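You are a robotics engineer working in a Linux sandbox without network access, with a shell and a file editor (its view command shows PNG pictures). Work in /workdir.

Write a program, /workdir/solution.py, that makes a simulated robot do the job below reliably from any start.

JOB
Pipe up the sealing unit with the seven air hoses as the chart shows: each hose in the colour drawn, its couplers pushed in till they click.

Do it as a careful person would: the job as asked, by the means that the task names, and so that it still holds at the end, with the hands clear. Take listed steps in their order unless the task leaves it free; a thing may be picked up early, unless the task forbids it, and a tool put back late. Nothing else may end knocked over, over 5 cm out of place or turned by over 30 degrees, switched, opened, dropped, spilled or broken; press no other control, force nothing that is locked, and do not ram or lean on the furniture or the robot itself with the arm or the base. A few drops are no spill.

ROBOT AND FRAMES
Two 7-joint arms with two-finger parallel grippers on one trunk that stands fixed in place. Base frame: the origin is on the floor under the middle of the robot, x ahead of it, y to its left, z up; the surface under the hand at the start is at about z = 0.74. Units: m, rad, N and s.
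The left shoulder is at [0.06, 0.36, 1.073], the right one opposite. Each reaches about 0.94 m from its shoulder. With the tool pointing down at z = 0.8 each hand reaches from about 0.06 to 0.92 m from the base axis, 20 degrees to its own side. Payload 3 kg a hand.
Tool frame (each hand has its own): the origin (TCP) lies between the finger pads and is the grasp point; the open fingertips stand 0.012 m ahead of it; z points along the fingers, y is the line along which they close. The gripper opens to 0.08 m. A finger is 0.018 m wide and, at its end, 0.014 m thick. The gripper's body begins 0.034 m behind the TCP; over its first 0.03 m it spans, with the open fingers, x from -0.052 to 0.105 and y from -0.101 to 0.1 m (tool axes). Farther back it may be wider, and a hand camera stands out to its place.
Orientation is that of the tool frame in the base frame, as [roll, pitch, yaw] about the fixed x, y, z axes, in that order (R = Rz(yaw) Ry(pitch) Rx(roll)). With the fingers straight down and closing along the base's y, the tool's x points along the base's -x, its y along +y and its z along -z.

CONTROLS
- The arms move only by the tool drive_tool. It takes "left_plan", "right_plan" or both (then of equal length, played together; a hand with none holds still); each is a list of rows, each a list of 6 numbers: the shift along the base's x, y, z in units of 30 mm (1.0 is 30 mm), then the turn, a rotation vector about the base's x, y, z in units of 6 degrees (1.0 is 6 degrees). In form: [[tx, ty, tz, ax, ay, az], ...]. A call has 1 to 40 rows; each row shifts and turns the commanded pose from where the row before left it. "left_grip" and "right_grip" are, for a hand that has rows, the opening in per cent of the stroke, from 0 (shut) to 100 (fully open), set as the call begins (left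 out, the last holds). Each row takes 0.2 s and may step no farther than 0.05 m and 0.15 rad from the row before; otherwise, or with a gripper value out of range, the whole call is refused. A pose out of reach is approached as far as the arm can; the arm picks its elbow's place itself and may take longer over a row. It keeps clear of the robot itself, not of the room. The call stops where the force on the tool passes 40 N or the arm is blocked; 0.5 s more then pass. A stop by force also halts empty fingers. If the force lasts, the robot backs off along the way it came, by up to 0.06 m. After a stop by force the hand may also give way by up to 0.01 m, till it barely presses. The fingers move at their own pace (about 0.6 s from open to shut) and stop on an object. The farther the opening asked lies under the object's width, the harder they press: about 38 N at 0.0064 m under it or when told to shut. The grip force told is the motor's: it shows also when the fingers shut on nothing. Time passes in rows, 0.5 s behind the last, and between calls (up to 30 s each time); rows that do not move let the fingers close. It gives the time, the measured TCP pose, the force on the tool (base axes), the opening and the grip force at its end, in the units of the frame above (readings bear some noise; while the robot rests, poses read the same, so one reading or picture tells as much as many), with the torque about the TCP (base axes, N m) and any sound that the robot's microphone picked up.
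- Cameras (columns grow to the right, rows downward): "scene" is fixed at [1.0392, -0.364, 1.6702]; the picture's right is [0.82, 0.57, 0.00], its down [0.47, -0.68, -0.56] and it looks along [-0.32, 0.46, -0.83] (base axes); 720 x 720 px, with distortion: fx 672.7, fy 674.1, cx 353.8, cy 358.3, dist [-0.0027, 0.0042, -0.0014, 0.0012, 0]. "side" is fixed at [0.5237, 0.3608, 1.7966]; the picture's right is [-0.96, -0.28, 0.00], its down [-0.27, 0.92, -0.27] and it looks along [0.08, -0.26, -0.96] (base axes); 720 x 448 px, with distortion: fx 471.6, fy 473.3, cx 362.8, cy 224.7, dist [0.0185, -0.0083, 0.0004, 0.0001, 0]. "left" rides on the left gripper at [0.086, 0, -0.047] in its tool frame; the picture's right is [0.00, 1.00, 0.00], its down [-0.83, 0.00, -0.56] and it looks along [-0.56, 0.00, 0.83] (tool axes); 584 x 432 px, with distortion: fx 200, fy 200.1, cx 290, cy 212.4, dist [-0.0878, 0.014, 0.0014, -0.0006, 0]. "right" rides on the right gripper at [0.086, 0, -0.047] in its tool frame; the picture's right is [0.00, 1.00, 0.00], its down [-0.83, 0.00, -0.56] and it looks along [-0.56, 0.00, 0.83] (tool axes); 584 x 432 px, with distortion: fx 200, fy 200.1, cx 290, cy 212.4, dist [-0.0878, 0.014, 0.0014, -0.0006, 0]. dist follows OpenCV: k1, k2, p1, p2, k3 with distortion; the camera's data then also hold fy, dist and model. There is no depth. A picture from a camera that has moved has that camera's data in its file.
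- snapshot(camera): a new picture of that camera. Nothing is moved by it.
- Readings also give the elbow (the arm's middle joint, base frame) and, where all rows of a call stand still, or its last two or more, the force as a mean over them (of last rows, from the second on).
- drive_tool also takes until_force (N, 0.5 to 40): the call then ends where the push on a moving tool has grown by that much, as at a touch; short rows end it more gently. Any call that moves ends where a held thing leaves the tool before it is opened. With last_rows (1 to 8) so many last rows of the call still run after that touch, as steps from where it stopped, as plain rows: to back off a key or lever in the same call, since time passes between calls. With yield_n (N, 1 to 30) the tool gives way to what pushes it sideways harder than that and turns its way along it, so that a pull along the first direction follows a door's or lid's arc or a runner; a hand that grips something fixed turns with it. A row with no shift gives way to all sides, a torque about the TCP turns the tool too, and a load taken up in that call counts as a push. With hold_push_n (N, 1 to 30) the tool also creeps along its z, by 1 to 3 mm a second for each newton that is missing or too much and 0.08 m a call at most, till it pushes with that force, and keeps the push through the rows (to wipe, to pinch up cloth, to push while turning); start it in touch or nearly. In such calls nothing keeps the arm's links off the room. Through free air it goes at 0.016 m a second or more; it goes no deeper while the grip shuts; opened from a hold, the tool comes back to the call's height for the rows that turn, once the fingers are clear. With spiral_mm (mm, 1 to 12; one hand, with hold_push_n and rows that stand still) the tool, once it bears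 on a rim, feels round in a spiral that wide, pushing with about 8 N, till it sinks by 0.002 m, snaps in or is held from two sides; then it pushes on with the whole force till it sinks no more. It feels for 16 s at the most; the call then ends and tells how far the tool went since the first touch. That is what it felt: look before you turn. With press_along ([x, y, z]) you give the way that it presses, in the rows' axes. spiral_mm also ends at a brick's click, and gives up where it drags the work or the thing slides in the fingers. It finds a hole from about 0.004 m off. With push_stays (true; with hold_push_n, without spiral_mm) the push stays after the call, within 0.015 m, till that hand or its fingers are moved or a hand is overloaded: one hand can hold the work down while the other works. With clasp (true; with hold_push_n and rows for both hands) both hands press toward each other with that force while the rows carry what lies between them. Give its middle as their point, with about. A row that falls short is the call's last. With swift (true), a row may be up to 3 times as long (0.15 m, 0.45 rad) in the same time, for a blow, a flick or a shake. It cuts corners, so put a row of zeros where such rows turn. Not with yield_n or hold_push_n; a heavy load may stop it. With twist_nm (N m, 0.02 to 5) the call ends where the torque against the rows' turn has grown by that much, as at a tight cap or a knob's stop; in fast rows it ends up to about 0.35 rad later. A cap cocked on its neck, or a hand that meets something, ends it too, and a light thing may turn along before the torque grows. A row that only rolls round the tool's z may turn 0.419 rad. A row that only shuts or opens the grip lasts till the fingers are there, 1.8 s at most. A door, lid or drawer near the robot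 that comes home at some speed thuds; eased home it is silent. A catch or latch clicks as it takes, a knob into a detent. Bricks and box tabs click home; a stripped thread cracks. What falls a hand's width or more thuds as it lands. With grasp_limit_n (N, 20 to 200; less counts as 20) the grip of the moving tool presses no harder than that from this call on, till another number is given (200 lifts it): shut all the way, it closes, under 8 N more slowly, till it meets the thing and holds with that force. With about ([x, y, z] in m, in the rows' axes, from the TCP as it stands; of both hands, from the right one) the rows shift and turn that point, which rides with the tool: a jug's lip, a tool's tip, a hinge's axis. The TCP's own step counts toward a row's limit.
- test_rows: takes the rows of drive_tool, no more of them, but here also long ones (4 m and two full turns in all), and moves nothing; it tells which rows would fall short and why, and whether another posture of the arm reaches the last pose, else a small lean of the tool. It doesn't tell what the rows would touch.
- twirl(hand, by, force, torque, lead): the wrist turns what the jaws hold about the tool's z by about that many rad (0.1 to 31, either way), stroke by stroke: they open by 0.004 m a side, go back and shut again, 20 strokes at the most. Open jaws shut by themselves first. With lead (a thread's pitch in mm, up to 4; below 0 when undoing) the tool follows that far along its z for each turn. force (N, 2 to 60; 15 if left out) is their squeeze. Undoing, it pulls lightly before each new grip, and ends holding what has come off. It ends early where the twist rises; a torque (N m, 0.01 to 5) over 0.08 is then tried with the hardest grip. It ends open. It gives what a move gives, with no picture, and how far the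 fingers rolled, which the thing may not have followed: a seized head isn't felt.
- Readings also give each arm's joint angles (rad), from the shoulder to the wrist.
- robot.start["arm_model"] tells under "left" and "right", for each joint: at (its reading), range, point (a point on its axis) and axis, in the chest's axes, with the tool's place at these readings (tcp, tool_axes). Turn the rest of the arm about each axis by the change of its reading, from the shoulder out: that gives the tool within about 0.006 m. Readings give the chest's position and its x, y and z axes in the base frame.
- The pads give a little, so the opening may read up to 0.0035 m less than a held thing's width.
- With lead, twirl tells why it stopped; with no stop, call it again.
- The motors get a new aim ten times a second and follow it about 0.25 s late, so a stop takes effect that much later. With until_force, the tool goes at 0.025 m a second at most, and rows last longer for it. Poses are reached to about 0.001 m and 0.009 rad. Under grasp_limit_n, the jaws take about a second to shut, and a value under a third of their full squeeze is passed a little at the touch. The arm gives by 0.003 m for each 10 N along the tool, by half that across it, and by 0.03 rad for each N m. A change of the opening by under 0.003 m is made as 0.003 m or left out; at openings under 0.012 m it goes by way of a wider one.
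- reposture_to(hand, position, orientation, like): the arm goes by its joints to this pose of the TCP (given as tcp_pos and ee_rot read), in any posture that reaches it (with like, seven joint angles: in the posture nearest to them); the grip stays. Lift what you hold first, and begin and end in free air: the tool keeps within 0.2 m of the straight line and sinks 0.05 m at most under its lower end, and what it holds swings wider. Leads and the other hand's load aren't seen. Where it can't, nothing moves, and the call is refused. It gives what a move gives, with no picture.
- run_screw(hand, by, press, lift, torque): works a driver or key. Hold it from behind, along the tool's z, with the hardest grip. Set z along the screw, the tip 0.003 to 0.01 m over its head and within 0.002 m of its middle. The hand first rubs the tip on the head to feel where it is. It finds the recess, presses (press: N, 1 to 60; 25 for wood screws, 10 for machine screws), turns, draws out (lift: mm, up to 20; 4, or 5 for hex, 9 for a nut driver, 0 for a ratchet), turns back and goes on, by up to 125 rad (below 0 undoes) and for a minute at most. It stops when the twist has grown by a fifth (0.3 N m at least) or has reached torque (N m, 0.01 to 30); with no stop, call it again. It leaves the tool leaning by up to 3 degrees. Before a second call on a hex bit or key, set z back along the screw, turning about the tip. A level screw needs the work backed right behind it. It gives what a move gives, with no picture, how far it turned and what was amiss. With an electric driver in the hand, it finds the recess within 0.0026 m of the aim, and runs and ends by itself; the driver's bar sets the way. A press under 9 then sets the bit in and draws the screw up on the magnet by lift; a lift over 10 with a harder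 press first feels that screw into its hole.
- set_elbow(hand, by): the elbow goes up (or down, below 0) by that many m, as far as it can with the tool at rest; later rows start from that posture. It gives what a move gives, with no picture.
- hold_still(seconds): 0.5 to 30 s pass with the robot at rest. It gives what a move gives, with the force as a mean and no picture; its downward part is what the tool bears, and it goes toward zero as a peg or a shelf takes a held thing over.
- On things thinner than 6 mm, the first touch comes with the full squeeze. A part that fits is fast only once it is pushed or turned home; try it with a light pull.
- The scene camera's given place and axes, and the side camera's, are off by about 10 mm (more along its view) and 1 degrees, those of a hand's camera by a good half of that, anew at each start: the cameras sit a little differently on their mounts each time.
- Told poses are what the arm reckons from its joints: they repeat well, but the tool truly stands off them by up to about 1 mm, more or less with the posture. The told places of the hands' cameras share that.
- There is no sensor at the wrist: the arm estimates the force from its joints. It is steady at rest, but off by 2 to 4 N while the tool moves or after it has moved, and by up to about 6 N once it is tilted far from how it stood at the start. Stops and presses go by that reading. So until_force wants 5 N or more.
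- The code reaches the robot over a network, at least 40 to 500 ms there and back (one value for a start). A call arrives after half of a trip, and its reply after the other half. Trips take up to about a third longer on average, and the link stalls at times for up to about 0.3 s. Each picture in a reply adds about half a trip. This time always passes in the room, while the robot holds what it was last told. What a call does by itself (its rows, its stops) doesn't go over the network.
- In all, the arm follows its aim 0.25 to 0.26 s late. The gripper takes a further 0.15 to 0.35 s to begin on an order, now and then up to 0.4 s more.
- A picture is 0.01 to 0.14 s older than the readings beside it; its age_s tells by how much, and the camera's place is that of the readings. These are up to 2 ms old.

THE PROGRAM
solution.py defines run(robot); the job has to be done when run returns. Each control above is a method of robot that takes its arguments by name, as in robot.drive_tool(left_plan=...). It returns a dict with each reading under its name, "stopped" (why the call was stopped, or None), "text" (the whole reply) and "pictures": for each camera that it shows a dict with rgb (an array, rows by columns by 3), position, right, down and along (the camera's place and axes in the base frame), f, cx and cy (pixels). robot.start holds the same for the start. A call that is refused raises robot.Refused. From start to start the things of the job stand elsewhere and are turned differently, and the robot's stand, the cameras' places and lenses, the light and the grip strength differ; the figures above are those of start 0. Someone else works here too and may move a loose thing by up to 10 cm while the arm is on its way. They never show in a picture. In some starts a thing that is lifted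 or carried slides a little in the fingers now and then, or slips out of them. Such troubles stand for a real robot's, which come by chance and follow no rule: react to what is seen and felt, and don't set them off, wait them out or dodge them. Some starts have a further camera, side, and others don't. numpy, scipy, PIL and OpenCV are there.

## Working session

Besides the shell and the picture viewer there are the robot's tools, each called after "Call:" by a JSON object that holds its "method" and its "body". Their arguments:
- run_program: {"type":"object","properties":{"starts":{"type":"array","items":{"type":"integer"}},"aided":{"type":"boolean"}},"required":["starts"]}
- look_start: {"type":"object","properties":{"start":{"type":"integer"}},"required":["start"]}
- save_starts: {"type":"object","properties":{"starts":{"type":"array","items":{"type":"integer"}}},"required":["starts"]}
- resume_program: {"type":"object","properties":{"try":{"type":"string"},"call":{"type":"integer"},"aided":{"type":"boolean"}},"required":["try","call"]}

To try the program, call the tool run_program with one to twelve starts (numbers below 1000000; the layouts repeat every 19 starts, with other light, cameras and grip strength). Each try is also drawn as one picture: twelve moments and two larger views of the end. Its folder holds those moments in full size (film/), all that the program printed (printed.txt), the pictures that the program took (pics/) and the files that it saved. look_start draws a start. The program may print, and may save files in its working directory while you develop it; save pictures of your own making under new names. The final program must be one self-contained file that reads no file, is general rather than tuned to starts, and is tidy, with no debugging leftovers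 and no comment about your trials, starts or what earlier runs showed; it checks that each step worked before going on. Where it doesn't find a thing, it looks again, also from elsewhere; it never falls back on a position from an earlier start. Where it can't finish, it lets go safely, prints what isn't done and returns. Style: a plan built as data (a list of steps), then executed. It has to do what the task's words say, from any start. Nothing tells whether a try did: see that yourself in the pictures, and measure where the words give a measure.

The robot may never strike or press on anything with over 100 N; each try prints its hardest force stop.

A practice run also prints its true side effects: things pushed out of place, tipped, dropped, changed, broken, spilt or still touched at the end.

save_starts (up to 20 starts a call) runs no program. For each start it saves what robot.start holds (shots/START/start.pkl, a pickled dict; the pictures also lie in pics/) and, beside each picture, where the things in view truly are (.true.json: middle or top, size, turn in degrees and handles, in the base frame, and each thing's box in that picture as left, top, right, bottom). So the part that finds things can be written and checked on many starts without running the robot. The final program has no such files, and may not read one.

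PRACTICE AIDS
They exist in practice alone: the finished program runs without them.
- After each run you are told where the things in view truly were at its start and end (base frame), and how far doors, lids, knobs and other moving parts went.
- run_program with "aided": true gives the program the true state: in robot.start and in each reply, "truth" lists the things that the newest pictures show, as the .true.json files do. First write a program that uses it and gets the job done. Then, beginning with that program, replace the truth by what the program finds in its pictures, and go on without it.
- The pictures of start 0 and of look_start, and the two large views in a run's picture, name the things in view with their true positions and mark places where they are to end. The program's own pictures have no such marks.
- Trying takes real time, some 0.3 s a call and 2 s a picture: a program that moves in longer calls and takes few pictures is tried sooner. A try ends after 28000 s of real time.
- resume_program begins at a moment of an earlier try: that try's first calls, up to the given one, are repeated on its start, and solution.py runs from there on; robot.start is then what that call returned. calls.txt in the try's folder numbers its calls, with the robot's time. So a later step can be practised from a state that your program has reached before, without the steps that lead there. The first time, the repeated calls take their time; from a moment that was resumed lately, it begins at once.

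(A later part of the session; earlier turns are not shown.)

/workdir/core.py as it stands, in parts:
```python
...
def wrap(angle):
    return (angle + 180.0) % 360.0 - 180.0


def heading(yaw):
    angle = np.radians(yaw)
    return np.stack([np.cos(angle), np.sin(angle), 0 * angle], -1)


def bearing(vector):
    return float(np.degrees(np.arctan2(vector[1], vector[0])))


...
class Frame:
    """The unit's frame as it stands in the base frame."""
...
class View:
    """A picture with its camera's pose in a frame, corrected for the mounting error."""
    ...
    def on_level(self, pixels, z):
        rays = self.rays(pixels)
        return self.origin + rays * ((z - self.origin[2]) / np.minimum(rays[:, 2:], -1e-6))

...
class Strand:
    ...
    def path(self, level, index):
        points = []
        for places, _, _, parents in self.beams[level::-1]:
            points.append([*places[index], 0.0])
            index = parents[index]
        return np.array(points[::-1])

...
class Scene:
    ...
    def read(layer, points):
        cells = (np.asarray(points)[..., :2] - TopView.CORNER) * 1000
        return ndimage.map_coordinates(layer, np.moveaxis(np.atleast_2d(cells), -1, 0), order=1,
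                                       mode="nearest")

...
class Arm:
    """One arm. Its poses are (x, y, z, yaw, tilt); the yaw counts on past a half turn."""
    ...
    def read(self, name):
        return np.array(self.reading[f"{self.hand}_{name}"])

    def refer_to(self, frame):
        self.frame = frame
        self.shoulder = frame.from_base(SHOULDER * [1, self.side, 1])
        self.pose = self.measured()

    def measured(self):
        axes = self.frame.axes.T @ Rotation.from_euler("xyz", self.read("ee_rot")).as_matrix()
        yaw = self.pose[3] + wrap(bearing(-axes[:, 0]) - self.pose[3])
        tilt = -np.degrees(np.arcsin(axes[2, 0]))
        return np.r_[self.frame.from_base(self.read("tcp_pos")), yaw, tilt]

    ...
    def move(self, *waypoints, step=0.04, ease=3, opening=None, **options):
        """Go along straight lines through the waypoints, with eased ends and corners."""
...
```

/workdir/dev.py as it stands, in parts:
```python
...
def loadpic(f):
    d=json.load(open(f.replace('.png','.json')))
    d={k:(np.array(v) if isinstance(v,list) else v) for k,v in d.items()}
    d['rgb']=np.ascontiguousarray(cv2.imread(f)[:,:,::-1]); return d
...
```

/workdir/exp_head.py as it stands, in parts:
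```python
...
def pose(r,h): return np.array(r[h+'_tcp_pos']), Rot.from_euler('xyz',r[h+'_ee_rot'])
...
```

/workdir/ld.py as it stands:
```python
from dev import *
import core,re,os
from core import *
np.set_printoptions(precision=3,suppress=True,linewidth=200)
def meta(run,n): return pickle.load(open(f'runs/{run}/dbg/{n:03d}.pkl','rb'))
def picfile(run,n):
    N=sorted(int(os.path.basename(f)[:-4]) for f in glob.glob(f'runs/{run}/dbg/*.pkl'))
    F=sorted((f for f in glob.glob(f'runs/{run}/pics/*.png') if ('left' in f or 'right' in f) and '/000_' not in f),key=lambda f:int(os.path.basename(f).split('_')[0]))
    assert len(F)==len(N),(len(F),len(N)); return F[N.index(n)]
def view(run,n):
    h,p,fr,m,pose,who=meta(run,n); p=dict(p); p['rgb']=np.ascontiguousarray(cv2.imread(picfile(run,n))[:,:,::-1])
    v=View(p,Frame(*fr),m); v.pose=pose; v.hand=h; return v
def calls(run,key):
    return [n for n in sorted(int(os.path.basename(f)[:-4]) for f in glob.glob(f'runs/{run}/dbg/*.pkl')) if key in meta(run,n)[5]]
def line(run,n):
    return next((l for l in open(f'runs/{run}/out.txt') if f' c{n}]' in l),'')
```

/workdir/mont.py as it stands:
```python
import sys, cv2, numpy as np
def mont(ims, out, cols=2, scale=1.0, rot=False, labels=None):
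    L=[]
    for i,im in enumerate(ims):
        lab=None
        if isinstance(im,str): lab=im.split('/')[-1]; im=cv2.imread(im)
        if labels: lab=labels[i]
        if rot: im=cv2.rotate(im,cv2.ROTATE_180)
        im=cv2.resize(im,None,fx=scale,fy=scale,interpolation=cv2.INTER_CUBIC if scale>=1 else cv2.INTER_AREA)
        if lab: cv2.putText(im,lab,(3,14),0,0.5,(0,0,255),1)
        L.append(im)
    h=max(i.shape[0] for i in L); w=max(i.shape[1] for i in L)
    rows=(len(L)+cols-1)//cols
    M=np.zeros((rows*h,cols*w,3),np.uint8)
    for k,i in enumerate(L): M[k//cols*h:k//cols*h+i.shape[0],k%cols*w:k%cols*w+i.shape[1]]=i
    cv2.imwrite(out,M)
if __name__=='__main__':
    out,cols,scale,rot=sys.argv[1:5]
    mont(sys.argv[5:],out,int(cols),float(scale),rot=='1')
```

```bash
cd /workdir; cat runs/019_start40/out.txt | sed 's/  */ /g'; python3 mont.py v/a.jpg 2 1.3 0 $(ls runs/019_start40/pics/*.png | tail -2)
```

```text
go [ 0.55 0.2 0.12 -0.21 9.97] E [0.206 0.32 1.362] q [ 13. 13. 5. 140. -14. 17. 30.] 2.2 
 y [ 0.55 0.2 0.13 -60.02 9.91] E [0.216 0.353 1.36 ] q [-12. 15. 28. 139. 0. 20. -45.] 4.9 
 y [ 0.55 0.2 0.12 -89.59 10.31] E [0.224 0.37 1.355] q [-20. 17. 36. 137. 0. 27. -76.] 6.9 
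 y [ 0.55 0.2 0.13 -120.3 9.8 ] E [0.234 0.382 1.349] q [ -25. 20. 40. 133. -6. 35. -102.] 8.8 
 y [ 0.55 0.2 0.13 -140.06 10.08] E [0.241 0.388 1.343] q [ -27. 22. 42. 130. -10. 40. -118.] 10.4 
 y [ 0.55 0.2 0.12 -159.89 10.03] E [0.247 0.394 1.338] q [ -28. 24. 44. 128. -15. 44. -133.] 11.9 
 y [ 0.55 0.2 0.12 -179.71 9.91] E [0.252 0.397 1.335] q [ -29. 25. 46. 127. -21. 47. -148.] 13.5 
 y [ 0.55 0.2 0.12 -200.23 9.91] E [0.255 0.4 1.332] q [ -30. 26. 48. 126. -26. 49. -164.] 15.0 
 stay [ 0.55 0.2 0.12 -200.11 10.03] E [0.255 0.4 1.332] q [ -30. 26. 48. 126. -26. 50. -164.] 17.6 
 up [ 0.55 0.2 0.12 -200.11 10.03] E [0.238 0.344 1.346] q [ -6. 19. 23. 127. -11. 46. -174.] 18.9 
t_ft_torque: [0.33, -0.09, 0.05]
right_gripper_width: 0.0801
right_grip_force: 0.1
right_joint angles: [0.066, -0.044, 0.023, 2.22, 0.002, 0.965, 0.087]
right_elbow: [0.1282, -0.3541, 1.392]
chest position: [-0.0001, 0.0, 1.0731]
chest axes: [[1.0, 0.0, 0.0], [0.0, 1.0, -0.0001], [0.0, 0.0001, 1.0]]
 dn [ 0.55 0.2 0.06 -200.11 10.03] E [0.275 0.344 1.318] q [ -4. 27. 21. 126. -16. 39. -171.] 20.2 
 up [ 0.55 0.2 0.13 -200.11 9.97] E [0.238 0.345 1.347] q [ -6. 19. 24. 127. -12. 46. -174.] 21.6 
 y [ 0.55 0.2 0.12 -99.9 10.14] E [0.218 0.336 1.358] q [ 0. 15. 16. 135. 12. 30. -94.] 25.3 
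 y [ 0.55 0.2 0.12 -0.38 9.91] E [0.198 0.297 1.362] q [ 31. 13. -12. 141. -2. 17. 21.] 29.1 
 y [ 0.55 0.2 0.12 40.31 10.03] E [0.193 0.275 1.359] q [ 46. 15. -26. 138. -5. 23. 66.] 31.2 
 y [ 0.55 0.2 0.12 69.82 10.03] E [0.193 0.26 1.354] q [ 52. 17. -31. 134. -3. 31. 94.] 33.2 
 y [ 0.55 0.2 0.13 90.1 9.8 ] E [0.195 0.253 1.351] q [ 54. 19. -33. 132. 2. 36. 110.] 34.7 
go [ 0.45 0.05 0.12 -0.21 10.2 ] E [0.16 0.26 1.367] q [ 53. 11. -14. 143. -12. 18. 50.] 38.3 
 y [ 0.45 0.05 0.13 -59.97 10.2 ] E [0.176 0.28 1.368] q [ 29. 11. 9. 144. 7. 16. -28.] 41.0 
 y [ 0.45 0.05 0.13 -90.1 9.91] E [0.182 0.285 1.367] q [ 23. 12. 14. 142. 14. 22. -65.] 43.0 
 y [ 0.45 0.05 0.12 -120.01 10.03] E [0.193 0.29 1.363] q [ 17. 13. 19. 138. 12. 29. -94.] 45.0 
 y [ 0.45 0.05 0.13 -139.84 9.91] E [0.198 0.292 1.361] q [ 15. 14. 21. 136. 8. 34. -111.] 46.5 
 y [ 0.45 0.05 0.12 -159.89 9.8 ] E [0.204 0.293 1.358] q [ 13. 15. 23. 134. 4. 37. -127.] 48.1 
 y [ 0.45 0.05 0.13 -180.11 10.31] E [0.21 0.293 1.355] q [ 12. 16. 25. 132. -1. 42. -143.] 49.6 
 y [ 0.45 0.05 0.13 -199.82 9.57] E [0.212 0.293 1.354] q [ 11. 17. 27. 131. -7. 43. -158.] 51.2 
 stay [ 0.45 0.05 0.13 -199.65 9.57] E [0.212 0.293 1.354] q [ 11. 17. 27. 131. -7. 43. -158.] 53.7 
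 up [ 0.45 0.05 0.13 -199.65 9.57] E [0.212 0.293 1.354] q [ 11. 17. 27. 131. -7. 43. -158.] 54.6 
ight_ft_torque: [0.12, -0.08, 0.02]
right_gripper_width: 0.0801
right_grip_force: 0.1
right_joint angles: [0.066, -0.044, 0.023, 2.22, 0.002, 0.965, 0.087]
right_elbow: [0.1282, -0.3541, 1.392]
chest position: [-0.0001, -0.0001, 1.0731]
chest axes: [[1.0, 0.0, 0.0], [0.0, 1.0, 0.0], [0.0, 0.0, 1.0]]
 dn [ 0.45 0.05 0.07 -199.65 9.68] E [0.249 0.279 1.327] q [ 15. 25. 22. 130. -11. 36. -155.] 55.9 
 up [ 0.45 0.05 0.13 -199.65 9.57] E [0.211 0.292 1.355] q [ 12. 17. 26. 131. -6. 43. -158.] 57.3 
 y [ 0.45 0.05 0.13 -100.3 10.31] E [0.185 0.289 1.366] q [ 19. 12. 18. 141. 14. 24. -76.] 61.0 
 y [ 0.45 0.05 0.12 -0.03 9.97] E [0.161 0.259 1.367] q [ 53. 12. -14. 143. -12. 19. 50.] 64.8 
 y [ 0.45 0.05 0.13 40.08 9.91] E [0.153 0.244 1.364] q [ 64. 13. -24. 139. -10. 28. 90.] 66.9 
 y [ 0.45 0.05 0.13 70.11 9.91] E [0.153 0.234 1.36 ] q [ 67. 15. -26. 136. -5. 35. 116.] 68.9 
go [ 0.62 0.36 0.12 -0.21 10.03] E [0.237 0.339 1.347] q [ 12. 19. -11. 132. 9. 20. -6.] 71.8 
 y [ 0.62 0.36 0.13 -59.68 9.91] E [0.241 0.377 1.344] q [ -9. 19. 8. 129. 13. 28. -72.] 74.6 
 y [ 0.62 0.36 0.12 -89.99 10.08] E [0.246 0.39 1.34 ] q [ -15. 21. 13. 125. 9. 35. -100.] 76.5 
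 y [ 0.62 0.36 0.13 -120.07 9.8 ] E [0.253 0.395 1.334] q [ -16. 23. 15. 121. 4. 42. -126.] 78.5 
 y [ 0.62 0.36 0.12 -140.18 10.2 ] E [0.259 0.399 1.329] q [ -18. 24. 17. 119. -1. 46. -141.] 80.0 
 y [ 0.62 0.36 0.12 -160. 10.08] E [0.261 0.402 1.327] q [ -19. 25. 19. 117. -6. 49. -157.] 81.5 
 y [ 0.62 0.36 0.12 -180. 10.14] E [0.262 0.403 1.326] q [ -20. 25. 21. 117. -12. 50. -172.] 83.1 
 y [ 0.62 0.36 0.13 -200. 9.8 ] E [0.261 0.405 1.326] q [ -22. 25. 23. 117. -17. 50. -188.] 84.6 
 stay [ 0.62 0.36 0.13 -199.88 9.8 ] E [0.261 0.405 1.326] q [ -22. 25. 23. 117. -17. 50. -187.] 87.2 
 up [ 0.62 0.36 0.13 -199.88 9.8 ] E [0.261 0.405 1.326] q [ -22. 25. 23. 117. -17. 50. -187.] 88.0 
ight_ft_torque: [0.18, 0.24, 0.07]
right_gripper_width: 0.0801
right_grip_force: 0.1
right_joint angles: [0.066, -0.044, 0.023, 2.22, 0.002, 0.965, 0.087]
right_elbow: [0.1279, -0.3541, 1.3919]
chest position: [-0.0001, -0.0001, 1.0731]
chest axes: [[1.0, 0.0, 0.0], [0.0, 1.0, 0.0], [0.0, 0.0, 1.0]]
 dn [ 0.62 0.36 0.06 -199.88 9.91] E [0.291 0.413 1.298] q [ -20. 33. 21. 116. -21. 44. -185.] 89.4 
 up [ 0.62 0.36 0.13 -199.88 9.68] E [0.261 0.406 1.326] q [ -22. 25. 24. 117. -17. 50. -187.] 90.7 
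 y [ 0.62 0.36 0.13 -99.9 9.91] E [0.248 0.393 1.338] q [ -16. 21. 14. 124. 7. 38. -108.] 94.5 
 y [ 0.62 0.36 0.13 -0.21 9.91] E [0.237 0.342 1.347] q [ 10. 19. -9. 132. 8. 20. -6.] 98.2 
 y [ 0.62 0.36 0.12 39.91 10.2 ] E [0.237 0.305 1.342] q [ 29. 21. -27. 131. 6. 23. 39.] 100.4 
 y [ 0.62 0.36 0.12 70.22 9.91] E [0.24 0.283 1.335] q [ 37. 24. -35. 127. 8. 30. 69.] 102.3 
 y [ 0.62 0.36 0.12 89.59 9.8 ] E [0.242 0.271 1.329] q [ 41. 26. -39. 125. 10. 35. 86.] 103.9 
```

View /workdir/v/a.jpg

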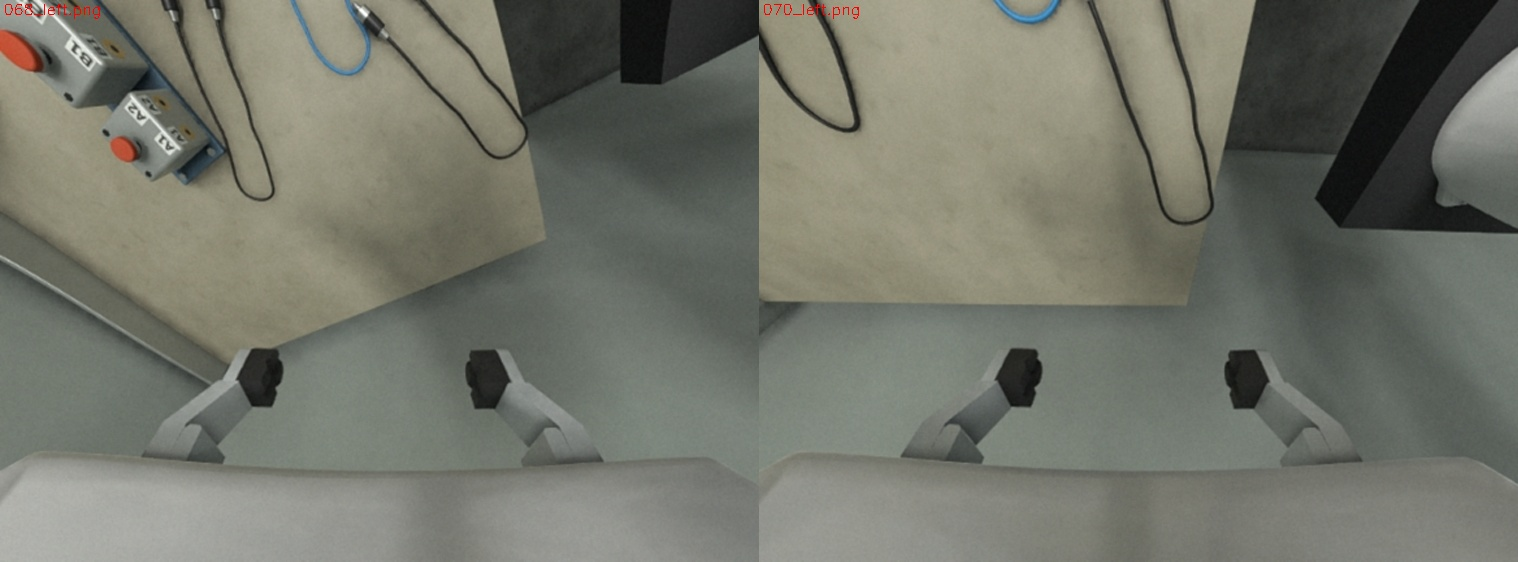

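```bash
cd /workdir; python3 - <<'EOF'
from ld import *
v=View(loadpic('runs/019_start40/pics/070_left.png'))
print('wall',v.on_level([[400,117]],0),'table end',v.on_level([[200,233],[328,234]],0.74))
v=View(loadpic('runs/019_start40/pics/068_left.png'))
print('wall',v.on_level([[570/1.3,93/1.3]],0),'table end',v.on_level([[545/1.3,238/1.3]],0.74))
for n in sorted(glob.glob('runs/018_start40/pics/*left.json'))[14:26]:
    d=json.load(open(n)); print(n[-13:],np.round(d['position'],2),round(bearing(d['right'])-90))
EOF
cat > solution.py <<'EOF'
import sys,pickle; sys.path.insert(0,'/workdir')
import core, numpy as np
np.set_printoptions(precision=3,suppress=True,linewidth=200)
def run(robot):
    robot.start['arm_model']=pickle.load(open('/workdir/shots/0/start.pkl','rb'))['arm_model']
    for h in ('left','right'):
        a=core.Arm(robot,h,set())
        print(a.measured().round(2),'E',a.read('elbow'),'q',np.degrees(a.read('joint angles')).round(),a.reading['t'])
EOF
```

```text
wall [[-0.141  0.718  0.   ]] table end [[0.577 0.642 0.74 ]
 [0.326 0.646 0.74 ]]
wall [[-0.129  0.713  0.   ]] table end [[0.329 0.647 0.74 ]]
181_left.json [0.41 0.35 0.89] -70
185_left.json [0.45 0.39 1.02] 0
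187_left.json [0.45 0.06 1.02] 0
195_left.json [0.45 0.27 1.02] 0
198_left.json [ 0.45 -0.06  1.02] 0
205_left.json [0.38 0.33 1.02] 1
208_left.json [ 0.38 -0.    1.02] 0
216_left.json [0.5  0.45 1.03] 0
218_left.json [0.5  0.12 1.03] 0
224_left.json [0.62 0.41 0.89] -35
238_left.json [0.5  0.45 1.03] 0
240_left.json [0.5  0.12 1.03] 0
```

Call:
{"method": "resume_program", "body": {"try": "018_start40", "call": 129}}

```text
start 40: the program ran to its end; ended at 337 s after 0 calls; force stops 0; side effects: none; picture: runs/020_start40/film.png
truly, at the start (base frame, m): black air hose middle [0.371, 0.4, 0.743]; black coupler middle [0.394, 0.275, 0.747], turned 27.0 degrees; black coupler middle [0.436, 0.291, 0.747], turned -168.0 degrees; blue air hose middle [0.457, -0.242, 0.743]; blue coupler middle [0.505, -0.125, 0.747], turned 140.0 degrees; blue coupler middle [0.543, -0.149, 0.747], turned 82.0 degrees; black air hose middle [0.629, 0.291, 0.743]; black coupler middle [0.557, 0.19, 0.747], turned -28.0 degrees; black coupler middle [0.595, 0.167, 0.747], turned 142.0 degrees; blue air hose middle [0.471, 0.226, 0.743]; blue coupler middle [0.469, 0.096, 0.747], turned 179.0 degrees; blue coupler middle [0.511, 0.113, 0.747], turned -165.0 degrees; yellow air hose middle [0.485, -0.089, 0.743]; yellow coupler middle [0.499, 0.028, 0.747], turned 165.0 degrees; yellow coupler middle [0.544, 0.026, 0.747], turned 160.0 degrees; black air hose middle [0.617, -0.272, 0.743]
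truly, at the end (base frame, m): black air hose middle [0.371, 0.4, 0.743]; black coupler middle [0.394, 0.275, 0.747], turned 27.0 degrees; black coupler middle [0.436, 0.291, 0.747], turned -167.0 degrees; blue air hose middle [0.528, -0.118, 0.769]; blue coupler middle [0.648, -0.145, 0.782], turned -90.0 degrees; blue coupler middle [0.648, -0.09, 0.782], turned -106.0 degrees; black air hose middle [0.629, 0.291, 0.743]; black coupler middle [0.557, 0.19, 0.747], turned -28.0 degrees; black coupler middle [0.595, 0.167, 0.747], turned 142.0 degrees; blue air hose middle [0.536, 0.211, 0.752]; blue coupler middle [0.466, 0.41, 0.747], turned -175.0 degrees; blue coupler middle [0.648, 0.06, 0.782], turned -76.0 degrees; yellow air hose middle [0.484, -0.089, 0.743]; yellow coupler middle [0.499, 0.028, 0.747], turned 157.0 degrees; yellow coupler middle [0.544, 0.026, 0.747], turned 22.0 degrees; black air hose middle [0.531, -0.11, 0.768]
[  0.53   0.28   0.22  -0.03 -11.8 ] E [0.175 0.472 1.358] q [-75.  25.  87. 131. -25.  63.  28.] 337.0
[ 0.46 -0.5   0.27  0.09  0.11] E [-0.002 -0.628  1.249] q [ 60. -61. -71. 142. -57.  78.  23.] 337.0
```

```bash
cd /workdir; cat > solution.py <<'EOF'
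import sys,re,os; sys.path.insert(0,'/workdir')
import core, numpy as np
np.set_printoptions(precision=3,suppress=True,linewidth=200)
def run(robot):
    out=open('out.txt','w',buffering=1)
    mode={'12':'none','31':'elbow','50':'repost'}[os.getcwd().split('start')[-1]]
    a=core.Arm(robot,'left',set()); b=core.Arm(robot,'right',set())
    for k in (a,b): k.refer_to(core.Frame(0.66,-0.1,0.74))
    b.move([-0.2,-0.5,0.27,0,0])
    def aside():
        s=core.SHOULDER; return float((a.read('elbow')-s)@core.heading(core.bearing(a.read('tcp_pos')-s)+90))
    def L(tag,s=None): print(tag,a.measured().round(2),'Ey %.3f aside %.3f'%(a.read('elbow')[1],aside()),'q',np.degrees(a.read('joint angles')).round(),a.reading['t'],s or '',file=out)
    for l in open('/workdir/runs/017_start50/out.txt'):
        m=re.search(r'\. l \d+ \[(.*?)\]',l)
        if not m: continue
        p=np.array(m[1].split(),float); p[2]=max(p[2],0.07)
        if np.abs(p-a.pose)[:3].max()<0.03 and abs(p[3]-a.pose[3])<10: continue
        L('m',a.move(p,step=0.048))
        if p[4]<-8 and abs(aside())>0.03 or a.read('elbow')[1]>0.5:
            if mode=='elbow' or a.read('elbow')[1]>0.5: a.reading=robot.set_elbow(hand='left',by=0.3); L('ELB',a.reading['stopped'])
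            elif mode=='repost':
                br=core.bearing(a.read('tcp_pos')-core.SHOULDER)
                a.reading=robot.reposture_to(hand='left',position=a.read('tcp_pos').tolist(),orientation=a.read('ee_rot').tolist(),like=np.radians([-br,0,0,130,0,60,-br]).tolist()); L('REP',a.reading['stopped'])
EOF
```

```text
(no output)
```

Call:
{"method": "run_program", "body": {"starts": [12,31,50], "aided": true}}

```text
start 12: the program ran to its end; ended at 188 s after 88 calls; force stops 0; side effects: none; picture: runs/021_start12/film.png
truly, at the start (base frame, m): black air hose middle [0.451, 0.145, 0.743]; black coupler middle [0.457, 0.02, 0.747], turned 15.0 degrees; black coupler middle [0.501, 0.029, 0.747], turned -178.0 degrees; blue air hose middle [0.367, -0.4, 0.743]; blue coupler middle [0.368, -0.274, 0.747], turned 79.0 degrees; blue coupler middle [0.412, -0.282, 0.747], turned 120.0 degrees; black air hose middle [0.604, 0.26, 0.743]; black coupler middle [0.573, 0.137, 0.747], turned 2.0 degrees; black coupler middle [0.618, 0.134, 0.747], turned 155.0 degrees; blue air hose middle [0.379, 0.205, 0.743]; blue coupler middle [0.397, 0.079, 0.747], turned 165.0 degrees; blue coupler middle [0.44, 0.094, 0.747], turned 54.0 degrees; yellow air hose middle [0.437, -0.196, 0.743]; yellow coupler middle [0.473, -0.099, 0.747], turned 168.0 degrees; yellow coupler middle [0.518, -0.099, 0.747], turned 166.0 degrees; black air hose middle [0.462, -0.335, 0.743]
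truly, at the end (base frame, m): black air hose middle [0.451, 0.145, 0.743]; black coupler middle [0.457, 0.02, 0.747], turned 15.0 degrees; black coupler middle [0.501, 0.029, 0.747], turned -178.0 degrees; blue air hose middle [0.367, -0.4, 0.743]; blue coupler middle [0.368, -0.274, 0.747], turned 79.0 degrees; blue coupler middle [0.412, -0.282, 0.747], turned 120.0 degrees; black air hose middle [0.604, 0.26, 0.743]; black coupler middle [0.573, 0.137, 0.747], turned 2.0 degrees; black coupler middle [0.618, 0.134, 0.747], turned 155.0 degrees; blue air hose middle [0.379, 0.205, 0.743]; blue coupler middle [0.397, 0.079, 0.747], turned 165.0 degrees; blue coupler middle [0.44, 0.094, 0.747], turned 54.0 degrees; yellow air hose middle [0.437, -0.196, 0.743]; yellow coupler middle [0.473, -0.099, 0.747], turned 168.0 degrees; yellow coupler middle [0.518, -0.099, 0.747], turned 166.0 degrees; black air hose middle [0.462, -0.335, 0.743]

start 31: the program ran to its end; ended at 197 s after 91 calls; force stops 0; side effects: none; picture: runs/021_start31/film.png
truly, at the start (base frame, m): black air hose middle [0.451, 0.144, 0.743]; black coupler middle [0.457, 0.02, 0.747], turned 15.0 degrees; black coupler middle [0.501, 0.029, 0.747], turned -178.0 degrees; blue air hose middle [0.367, -0.4, 0.743]; blue coupler middle [0.368, -0.274, 0.747], turned 79.0 degrees; blue coupler middle [0.412, -0.282, 0.747], turned 120.0 degrees; black air hose middle [0.604, 0.26, 0.743]; black coupler middle [0.573, 0.137, 0.747], turned 2.0 degrees; black coupler middle [0.618, 0.134, 0.747], turned 155.0 degrees; blue air hose middle [0.38, 0.204, 0.743]; blue coupler middle [0.397, 0.079, 0.747], turned 165.0 degrees; blue coupler middle [0.44, 0.093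, 0.747], turned 54.0 degrees; yellow air hose middle [0.437, -0.196, 0.743]; yellow coupler middle [0.473, -0.099, 0.747], turned 168.0 degrees; yellow coupler middle [0.518, -0.1, 0.747], turned 166.0 degrees; black air hose middle [0.462, -0.336, 0.743]
truly, at the end (base frame, m): black air hose middle [0.451, 0.144, 0.743]; black coupler middle [0.457, 0.02, 0.747], turned 15.0 degrees; black coupler middle [0.501, 0.029, 0.747], turned -178.0 degrees; blue air hose middle [0.367, -0.4, 0.743]; blue coupler middle [0.368, -0.274, 0.747], turned 79.0 degrees; blue coupler middle [0.412, -0.282, 0.747], turned 120.0 degrees; black air hose middle [0.604, 0.26, 0.743]; black coupler middle [0.573, 0.137, 0.747], turned 2.0 degrees; black coupler middle [0.618, 0.134, 0.747], turned 155.0 degrees; blue air hose middle [0.38, 0.204, 0.743]; blue coupler middle [0.397, 0.079, 0.747], turned 165.0 degrees; blue coupler middle [0.44, 0.093, 0.747], turned 54.0 degrees; yellow air hose middle [0.437, -0.196, 0.743]; yellow coupler middle [0.473, -0.099, 0.747], turned 168.0 degrees; yellow coupler middle [0.518, -0.1, 0.747], turned 166.0 degrees; black air hose middle [0.462, -0.336, 0.743]

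start 50: the program ran to its end; ended at 200 s after 91 calls; force stops 0; side effects: none; picture: runs/021_start50/film.png
truly, at the start (base frame, m): black air hose middle [0.451, 0.145, 0.743]; black coupler middle [0.457, 0.02, 0.747], turned 15.0 degrees; black coupler middle [0.501, 0.029, 0.747], turned -178.0 degrees; blue air hose middle [0.367, -0.4, 0.743]; blue coupler middle [0.368, -0.274, 0.747], turned 79.0 degrees; blue coupler middle [0.412, -0.282, 0.747], turned 120.0 degrees; black air hose middle [0.604, 0.26, 0.743]; black coupler middle [0.573, 0.137, 0.747], turned 2.0 degrees; black coupler middle [0.618, 0.134, 0.747], turned 155.0 degrees; blue air hose middle [0.379, 0.205, 0.743]; blue coupler middle [0.397, 0.079, 0.747], turned 165.0 degrees; blue coupler middle [0.44, 0.094, 0.747], turned 54.0 degrees; yellow air hose middle [0.437, -0.196, 0.743]; yellow coupler middle [0.473, -0.099, 0.747], turned 168.0 degrees; yellow coupler middle [0.518, -0.099, 0.747], turned 166.0 degrees; black air hose middle [0.462, -0.335, 0.743]
truly, at the end (base frame, m): black air hose middle [0.451, 0.145, 0.743]; black coupler middle [0.457, 0.02, 0.747], turned 15.0 degrees; black coupler middle [0.501, 0.029, 0.747], turned -178.0 degrees; blue air hose middle [0.367, -0.4, 0.743]; blue coupler middle [0.368, -0.274, 0.747], turned 79.0 degrees; blue coupler middle [0.412, -0.282, 0.747], turned 120.0 degrees; black air hose middle [0.604, 0.26, 0.743]; black coupler middle [0.573, 0.137, 0.747], turned 2.0 degrees; black coupler middle [0.618, 0.134, 0.747], turned 155.0 degrees; blue air hose middle [0.379, 0.205, 0.743]; blue coupler middle [0.397, 0.079, 0.747], turned 165.0 degrees; blue coupler middle [0.44, 0.094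, 0.747], turned 54.0 degrees; yellow air hose middle [0.437, -0.196, 0.743]; yellow coupler middle [0.473, -0.099, 0.747], turned 168.0 degrees; yellow coupler middle [0.518, -0.099, 0.747], turned 166.0 degrees; black air hose middle [0.462, -0.335, 0.743]
```

```bash
cd /workdir; cat runs/021_start12/out.txt | sed 's/  */ /g; s/\. / /g' | head -50; for s in 31 50; do echo $s; sed -E 's/^(\w+).*Ey (\S+) aside (\S+).*/\1\2\/\3/' runs/021_start$s/out.txt | sed 's/^m//; s/0\.//g' | tr '\n' ' '; echo; grep -B1 -E "ELB|REP" runs/021_start$s/out.txt | sed 's/  */ /g; s/\. / /g' | head -9; done
```

```text
m [ -0.15 0.24 0.2 0.21 -11.69] Ey 0.313 aside 0.008 q [ 17 8 7 128 5 55 22.] 4.5 
m [-0.08 0.17 0.16 -0.21 -0.23] Ey 0.278 aside 0.012 q [ 23 21 7 117 -3 42 31.] 6.1 
m [-0.05 0.17 0.14 19.92 30.42] Ey 0.224 aside -0.048 q [ 50 25 -22 122 -44 20 92.] 8.0 
m [ -0.08 0.2 0.12 -40.43 14.9 ] Ey 0.333 aside 0.064 q [ -3 24 26 130 -21 15 0.] 10.8 
m [-0.2 0.5 0.27 0.44 -0.23] Ey 0.316 aside -0.041 q [-25 -22 19 150 9 51 -13.] 13.3 
m [ -0.13 0.33 0.22 0.09 -12.09] Ey 0.346 aside 0.015 q [-18 4 33 129 1 59 15.] 15.1 
m [ -0.15 0.11 0.11 -78.87 10.03] Ey 0.332 aside 0.111 q [ -8 30 43 127 -28 26 -24.] 18.2 
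m [ -0.16 0.13 0.07 -78.7 10.14] Ey 0.334 aside 0.115 q [ -6 32 37 130 -33 19 -22.] 19.6 
m [-0.16 0.12 0.39 -0.72 10.03] Ey 0.299 aside -0.036 q [-14 -8 50 118 1 59 36.] 22.8 
m [-0.16 0.13 0.47 0.02 10.03] Ey 0.299 aside -0.041 q [-13 -10 49 108 2 71 35.] 24.1 
m [-0.14 0.43 0.48 0.32 10.08] Ey 0.313 aside -0.051 q [-18 -27 18 126 9 70 -3.] 26.5 
m [-0.15 0.43 0.43 -0.09 10.03] Ey 0.314 aside -0.050 q [-18 -27 19 131 9 64 -4.] 27.6 
m [-0.06 0.09 0.09 -0.21 9.63] Ey 0.283 aside 0.076 q [ 9 39 27 107 -39 35 62.] 30.9 
m [-0.02 0.09 0.07 0.21 8.48] Ey 0.277 aside 0.074 q [ 10 46 26 97 -38 38 57.] 32.1 
m [-0.02 0.09 0.12 -0.09 8.88] Ey 0.289 aside 0.076 q [ 7 41 30 99 -36 42 55.] 33.4 
m [ -0.14 0.3 0.22 0.02 -12.32] Ey 0.349 aside 0.027 q [-24 7 43 128 -1 59 20.] 35.6 
m [-0.2 0.43 0.11 89.19 9.8 ] Ey 0.363 aside 0.010 q [-29 3 33 154 -26 27 117.] 39.1 
m [-0.2 0.4 0.07 89.87 10.03] Ey 0.317 aside -0.024 q [ 28 12 -19 153 -19 18 118.] 40.7 
m [-0.06 0.14 0.09 0.49 10.6 ] Ey 0.260 aside 0.021 q [ 22 31 8 116 -23 25 50.] 44.0 
m [-0.02 0.15 0.07 0.09 7.39] Ey 0.263 aside 0.031 q [ 18 39 10 105 -19 31 42.] 45.2 
m [-0.02 0.15 0.13 -0.03 7.73] Ey 0.271 aside 0.027 q [ 18 33 12 107 -17 36 41.] 46.5 
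m [ -0.14 0.33 0.22 0.09 -11.69] Ey 0.339 aside 0.006 q [ -0 3 15 130 3 58 13.] 48.5 
m [ -0.13 -0 0.22 0.09 -12.2 ] Ey 0.240 aside 0.058 q [22 33 25 91 -5 68 47.] 51.0 
m [-0.2 0.5 0.27 0.32 0.17] Ey 0.353 aside -0.003 q [ -8 -21 1 150 1 50 -6.] 54.1 
m [ -0.21 0.17 0.11 -71.02 9.51] Ey 0.291 aside 0.021 q [ 19 12 17 145 6 16 -42.] 57.1 
m [ -0.22 0.2 0.07 -71.48 10.2 ] Ey 0.291 aside 0.032 q [ 15 17 18 149 8 7 -47.] 58.4 
m [-0.22 0.18 0.39 -0.09 10.71] Ey 0.338 aside -0.051 q [ 12 -22 24 133 3 59 33.] 61.4 
m [-0.22 0.18 0.47 0.21 10.31] Ey 0.340 aside -0.051 q [ 12 -23 22 123 3 70 32.] 62.7 
m [-0.14 0.4 0.47 -0.32 9.63] Ey 0.360 aside -0.007 q [ 4 -24 3 125 0 70 6.] 64.7 
m [-0.15 0.4 0.44 0.21 9.57] Ey 0.359 aside -0.008 q [ 4 -24 3 131 0 64 7.] 65.8 
m [-0.06 0.06 0.09 -0.21 10.2 ] Ey 0.235 aside 0.034 q [ 25 38 12 104 -26 32 55.] 69.8 
m [-0.02 0.06 0.07 0.21 8.42] Ey 0.229 aside 0.034 q [ 24 46 13 93 -23 37 51.] 71.8 
m [-0.02 0.06 0.12 0.21 8.42] Ey 0.239 aside 0.034 q [ 23 40 14 94 -21 41 49.] 73.2 
m [ -0.14 0.27 0.22 -0.32 -11.69] Ey 0.329 aside 0.015 q [ 1 7 21 126 2 59 20.] 75.4 
m [-0.18 0.45 0.11 94.8 9.63] Ey 0.359 aside 0.002 q [ -5 5 7 151 -23 27 117.] 78.9 
m [-0.18 0.42 0.07 94.74 9.63] Ey 0.324 aside -0.022 q [ 21 13 -15 149 -17 20 118.] 80.3 
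m [-0.06 0.18 0.09 -0.09 10.08] Ey 0.285 aside 0.032 q [ 15 30 11 120 -25 23 47.] 83.8 
m [-0.02 0.18 0.07 -0.21 8.08] Ey 0.283 aside 0.037 q [ 14 37 12 110 -22 28 42.] 85.0 
m [-0.02 0.18 0.12 -0.61 8.42] Ey 0.291 aside 0.033 q [ 12 31 14 111 -20 33 40.] 86.3 
m [ -0.13 0.33 0.22 -0.09 -11.63] Ey 0.340 aside 0.007 q [ -4 3 19 130 2 58 14.] 88.3 
m [ -0.14 -0 0.22 0.61 -12.2 ] Ey 0.245 aside 0.064 q [20 33 28 92 -7 68 49.] 90.6 
m [-0.2 0.5 0.27 -0.61 -0.29] Ey 0.344 aside -0.013 q [-12 -21 6 150 3 51 -9.] 93.8 
m [ -0.01 0.44 0.12 -15.79 9.97] Ey 0.376 aside 0.022 q [ -9 23 10 127 -3 21 -14.] 96.0 
m [ -0.04 0.46 0.07 -15.79 10.08] Ey 0.382 aside 0.024 q [ -9 26 9 132 -3 13 -15.] 97.3 
m [ -0.09 0.24 0.18 -16.13 10.31] Ey 0.316 aside 0.011 q [ 12 11 11 133 -7 27 13.] 99.5 
m [ -0.09 0.24 0.26 -15.62 9.8 ] Ey 0.324 aside 0.002 q [ 12 3 12 130 -3 38 10.] 100.8 
m [ -0.2 0.27 0.27 -16.13 10.08] Ey 0.347 aside -0.022 q [ 14 -18 12 151 3 37 7.] 102.4 
m [ -0.2 0.27 0.22 -16.13 9.97] Ey 0.340 aside -0.015 q [ 13 -12 13 153 2 29 8.] 103.5 
m [ -0.16 0.48 0.07 -15.79 9.91] Ey 0.370 aside 0.003 q [ -7 15 7 153 18 4 -35.] 105.7 
m [ -0.16 0.48 0.12 -15.79 9.91] Ey 0.364 aside -0.001 q [ -4 4 3 155 13 12 -30.] 107.0 
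31
312/007 276/010 222/-051 333/064 315/-042 346/014 333/113 333/115 299/-037 299/-042 314/-050 314/-050 283/075 281/079 289/077 351/029 364/010 321/-020 265/027 267/035 275/032 340/007 243/061 ELB223/033 376/020 280/007 275/013 365/-017 368/-017 396/029 395/028 208/000 204/003 214/003 320/006 352/-005 325/-021 284/031 283/036 293/035 340/007 246/065 ELB228/040 370/014 351/-003 357/-001 301/-006 321/-001 370/004 357/003 351/-016 356/-009 331/-001 208/010 397/036 282/-011 270/-019 385/014 387/014 390/020 389/020 185/-012 183/-007 194/-005 296/007 311/-006 260/-033 279/001 278/006 288/006 336/003 228/039 ELB228/039 371/014 335/003 370/014 335/003 369/013 335/003 368/011 336/004 367/010 128/061 135/067 277/-016 273/-014 284/-012 290/006 215/022 392/035 
m [ -0.13 -0 0.22 0.02 -12.2 ] Ey 0.243 aside 0.061 q [21 33 27 91 -6 68 48.] 54.7 
ELB [ -0.13 -0 0.22 -0.03 -12.2 ] Ey 0.223 aside 0.033 q [32 30 13 92 2 67 43.] 56.0 
--
m [ -0.14 0 0.22 0.32 -12.72] Ey 0.246 aside 0.065 q [19 33 29 91 -7 68 48.] 96.0 
ELB [ -0.14 0 0.22 0.78 -12.72] Ey 0.228 aside 0.040 q [29 31 17 92 1 68 44.] 97.2 
--
m [ -0.14 0 0.22 0.21 -12.38] Ey 0.228 aside 0.039 q [29 31 16 92 1 68 44.] 158.1 
ELB [ -0.14 0 0.22 0.21 -12.38] Ey 0.228 aside 0.039 q [29 31 16 92 1 67 44.] 159.0 
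50
313/008 277/011 224/-048 335/066 314/-043 347/016 333/112 335/117 299/-036 300/-041 313/-051 314/-050 284/076 279/077 286/073 349/027 363/009 320/-021 265/027 264/032 274/031 340/007 243/061 REP215/022 391/034 274/-001 267/004 375/-004 378/-006 409/042 407/040 195/-016 191/-012 201/-013 316/001 349/-008 328/-018 289/036 287/041 295/038 341/008 245/063 REP215/022 392/036 331/-024 337/-021 294/-013 319/-003 385/021 368/015 336/-031 350/-015 328/-005 197/-004 414/053 268/-028 255/-036 400/031 404/034 408/040 407/039 171/-031 169/-025 178/-025 288/-002 306/-011 264/-028 283/006 282/011 289/007 336/003 229/041 REP217/024 390/034 332/-001 392/035 332/-000 389/033 333/001 392/035 333/-000 389/032 120/043 125/048 256/-038 253/-035 265/-032 280/-005 198/-001 418/062 
m [ -0.14 -0 0.22 -0.21 -12.49] Ey 0.243 aside 0.061 q [21 33 27 91 -6 68 47.] 52.5 
REP [ -0.14 -0 0.22 -0.21 -12.61] Ey 0.215 aside 0.022 q [37 30 7 91 5 68 41.] 53.9 
--
m [ -0.14 -0 0.22 0.72 -12.49] Ey 0.245 aside 0.063 q [20 33 28 92 -6 68 48.] 93.9 
REP [ -0.14 -0 0.22 0.78 -12.43] Ey 0.215 aside 0.022 q [37 30 7 92 5 68 41.] 95.4 
--
m [ -0.13 -0 0.22 0.21 -12.38] Ey 0.229 aside 0.041 q [28 31 17 92 -0 68 44.] 156.8 
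REP [ -0.13 -0 0.22 0.21 -12.38] Ey 0.217 aside 0.024 q [36 30 8 92 5 67 41.] 158.0 
```

```bash
cd /workdir; python3 - <<'EOF'
from ld import *
L=[]
for n in sorted(glob.glob('runs/018_start80/pics/*t.json')):
    d=json.load(open(n))
    if d['position'][2]<0.9 and int(n.split('/')[-1][:3])>25: L.append(n[:-4]+'png'); print(n.split('/')[-1][:5],np.round(d['position'][:2],2),round(wrap(bearing(d['right'])-90)),end='; ')
mont([cv2.imread(f)[20:330,130:450] for f in L[6:18]],'v/a.jpg',4,1.3,True,[f[-13:] for f in L[6:18]])
EOF
```

```text
034_l [0.53 0.37] -48; 056_l [0.42 0.06] -95; 078_r [ 0.45 -0.16] 106; 099_r [ 0.38 -0.29] -85; 120_r [ 0.45 -0.24] 38; 139_r [ 0.45 -0.22] -85; 159_l [ 0.55 -0.24] 111; 172_r [ 0.5  -0.39] -7; 195_r [0.44 0.18] 125; 229_r [ 0.37 -0.09] 39; 259_r [ 0.48 -0.01] 42; 295_l [0.37 0.41] -75; 312_l [0.43 0.1 ] -91; 331_l [0.45 0.38] -60; 348_l [0.43 0.13] -104; 366_r [ 0.49 -0.29] 96; 384_l [ 0.4  -0.09] -100; 398_r [ 0.45 -0.04] 49; 412_r [ 0.45 -0.01] 21; 427_r [0.5  0.01] 150; 
```

View /workdir/v/a.jpg

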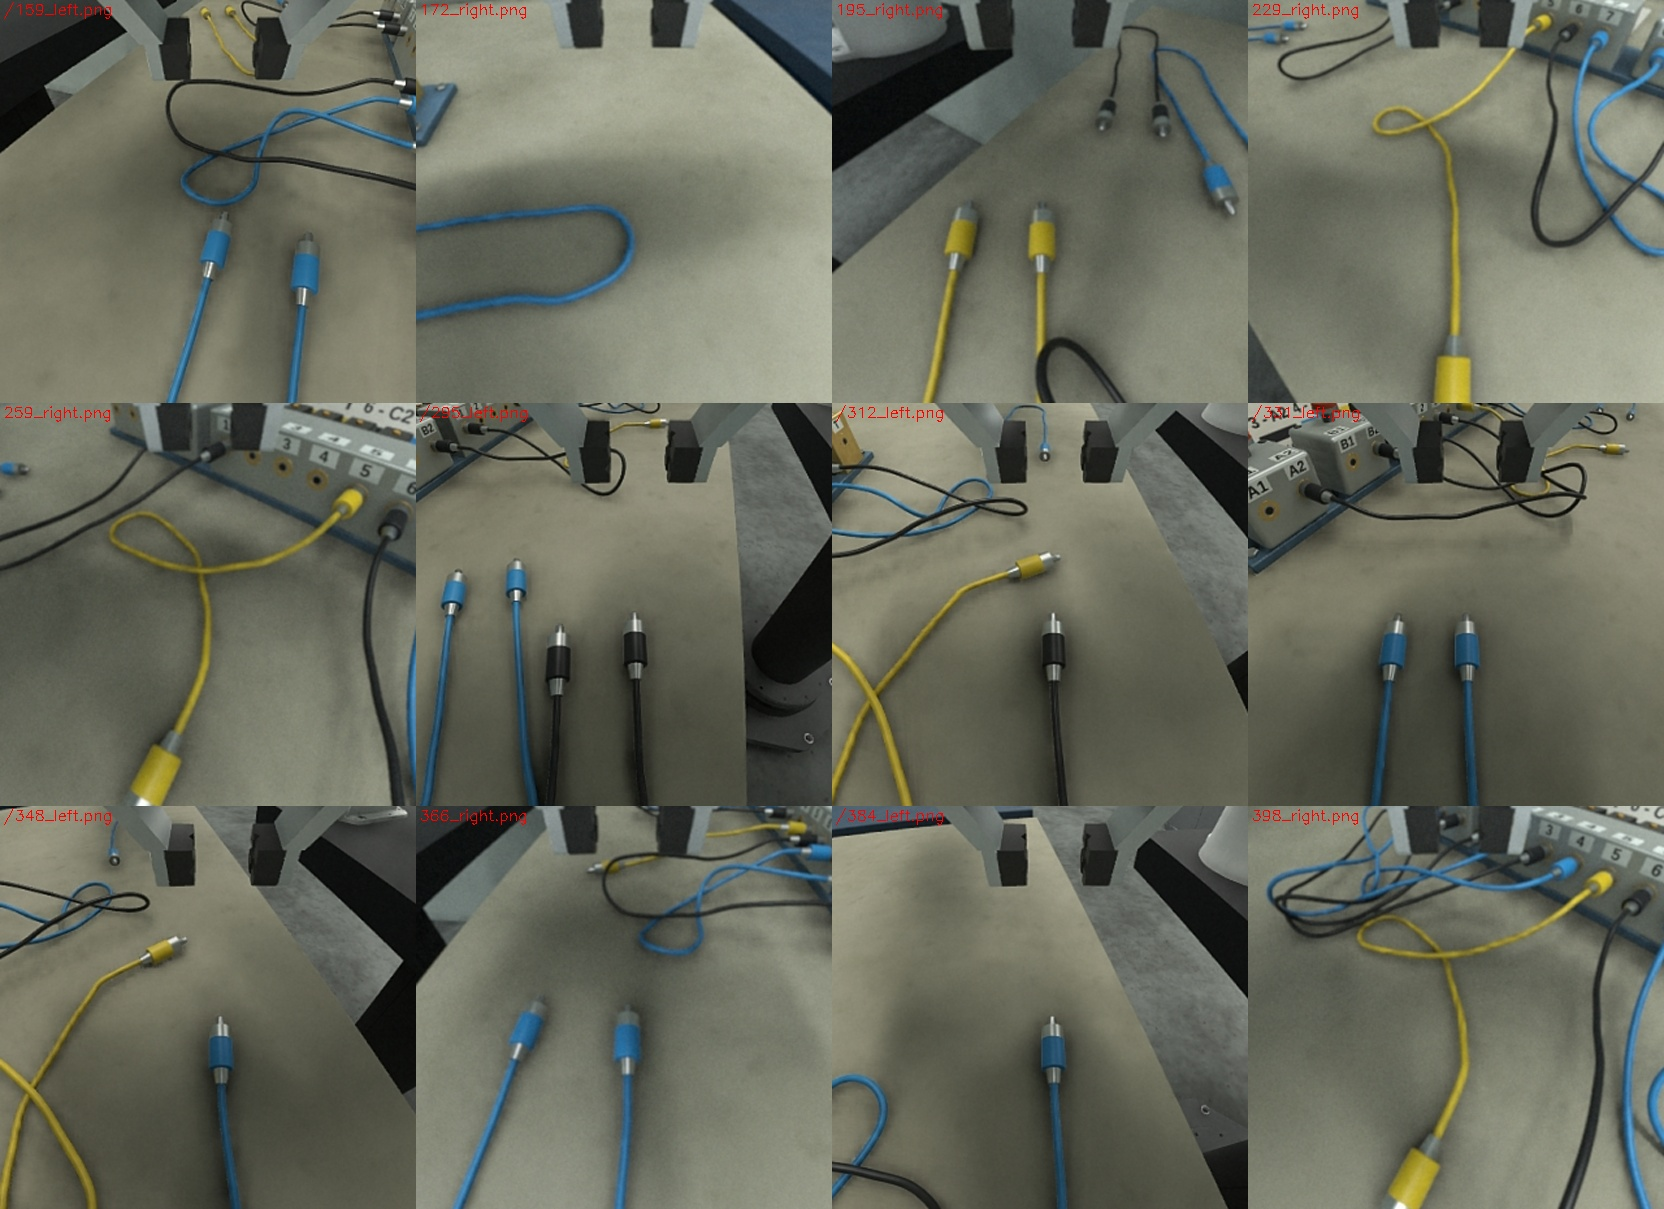

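```bash
cd /workdir; cat > cl.py <<'EOF'
import sys,glob,json,numpy as np
run,a,b=sys.argv[1],int(sys.argv[2]),int(sys.argv[3])
F=[f for f in sorted(glob.glob(f'runs/{run}/pics/*t.json')) if '/000_' not in f]; k=0
for l in open(f'runs/{run}/calls.txt'):
    n,t,_,w=l.split()[:4]; s=f'{n}:{t}'
    if w=='snapshot':
        d=json.load(open(F[k])); r=d['right']; s=f"{n}:<{F[k].split('/')[-1][:5]} {np.round(d['position'],2)} {(np.degrees(np.arctan2(r[1],r[0]))+90)%360-180:.0f}>\n"; k+=1
    if a<=int(n)<=b: print(s,end=' ')
EOF
python3 cl.py 018_start80 125 245
```

```text
125:327.8 126:<156_l [0.45 0.38 1.02] 0>
 127:345.1 128:<159_l [ 0.55 -0.24  0.89] 111>
 129:351.9 130:352.8 131:354.2 132:362.3 133:<164_l [0.45 0.44 1.02] 0>
 134:365.0 135:<167_l [0.45 0.11 1.02] 0>
 136:368.2 137:371.2 138:<170_r [ 0.45 -0.22  1.02] 0>
 139:383.5 140:<172_r [ 0.5  -0.39  0.89] -7>
 141:386.4 142:389.1 143:390.3 144:393.8 145:398.2 146:400.7 147:404.1 148:408.0 149:409.1 150:410.8 151:413.1 152:<186_r [ 0.45 -0.22  1.02] -0>
 153:415.7 154:<188_r [0.45 0.11 1.02] 0>
 155:419.4 156:421.0 157:<191_l [0.45 0.44 1.02] 0>
 158:430.7 159:435.1 160:<195_r [0.44 0.18 0.89] 125>
 161:439.4 162:442.1 163:443.8 164:448.8 165:451.1 166:451.9 167:459.2 168:466.5 169:473.9 170:481.1 171:485.8 172:487.4 173:498.3 174:499.8 175:501.3 176:503.1 177:<214_r [ 0.45 -0.09  1.02] 0>
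 178:510.6 179:<216_r [ 0.42 -0.03  0.9 ] -130>
 180:513.0 181:517.8 182:<221_r [0.45 0.01 1.02] 0>
 183:525.6 184:<223_r [ 0.42 -0.02  0.9 ] -128>
 185:528.4 186:533.2 187:<227_r [ 0.45 -0.11  1.02] 0>
 188:539.7 189:<229_r [ 0.37 -0.09  0.89] 39>
 190:545.3 191:547.9 192:549.1 193:550.8 194:551.6 195:553.7 196:557.1 197:558.8 198:560.0 199:561.7 200:563.9 201:<242_r [ 0.45 -0.04  1.02] 0>
 202:571.2 203:<244_r [0.51 0.07 0.92] -123>
 204:574.4 205:575.2 206:579.8 207:<250_r [0.38 0.02 1.02] 0>
 208:587.6 209:<252_r [0.49 0.08 0.92] -121>
 210:590.5 211:591.3 212:595.9 213:<257_r [0.5  0.14 1.03] 0>
 214:602.5 215:<259_r [ 0.48 -0.01  0.89] 42>
 216:606.8 217:609.4 218:610.7 219:612.5 220:613.4 221:615.0 222:618.5 223:620.1 224:621.4 225:623.0 226:625.5 227:<272_r [0.5  0.12 1.03] 0>
 228:633.1 229:<274_r [0.49 0.07 0.92] -123>
 230:635.8 231:636.7 232:641.3 233:<280_r [ 0.5  -0.13  1.03] 0>
 234:650.4 235:<282_r [0.5  0.02 0.91] -129>
 236:653.0 237:653.9 238:658.6 239:<287_r [ 0.45 -0.28  1.02] -0>
 240:661.3 241:<289_r [0.45 0.05 1.02] 0>
 242:664.9 243:666.7 244:<292_l [0.45 0.38 1.02] 0>
 245:678.9 
```

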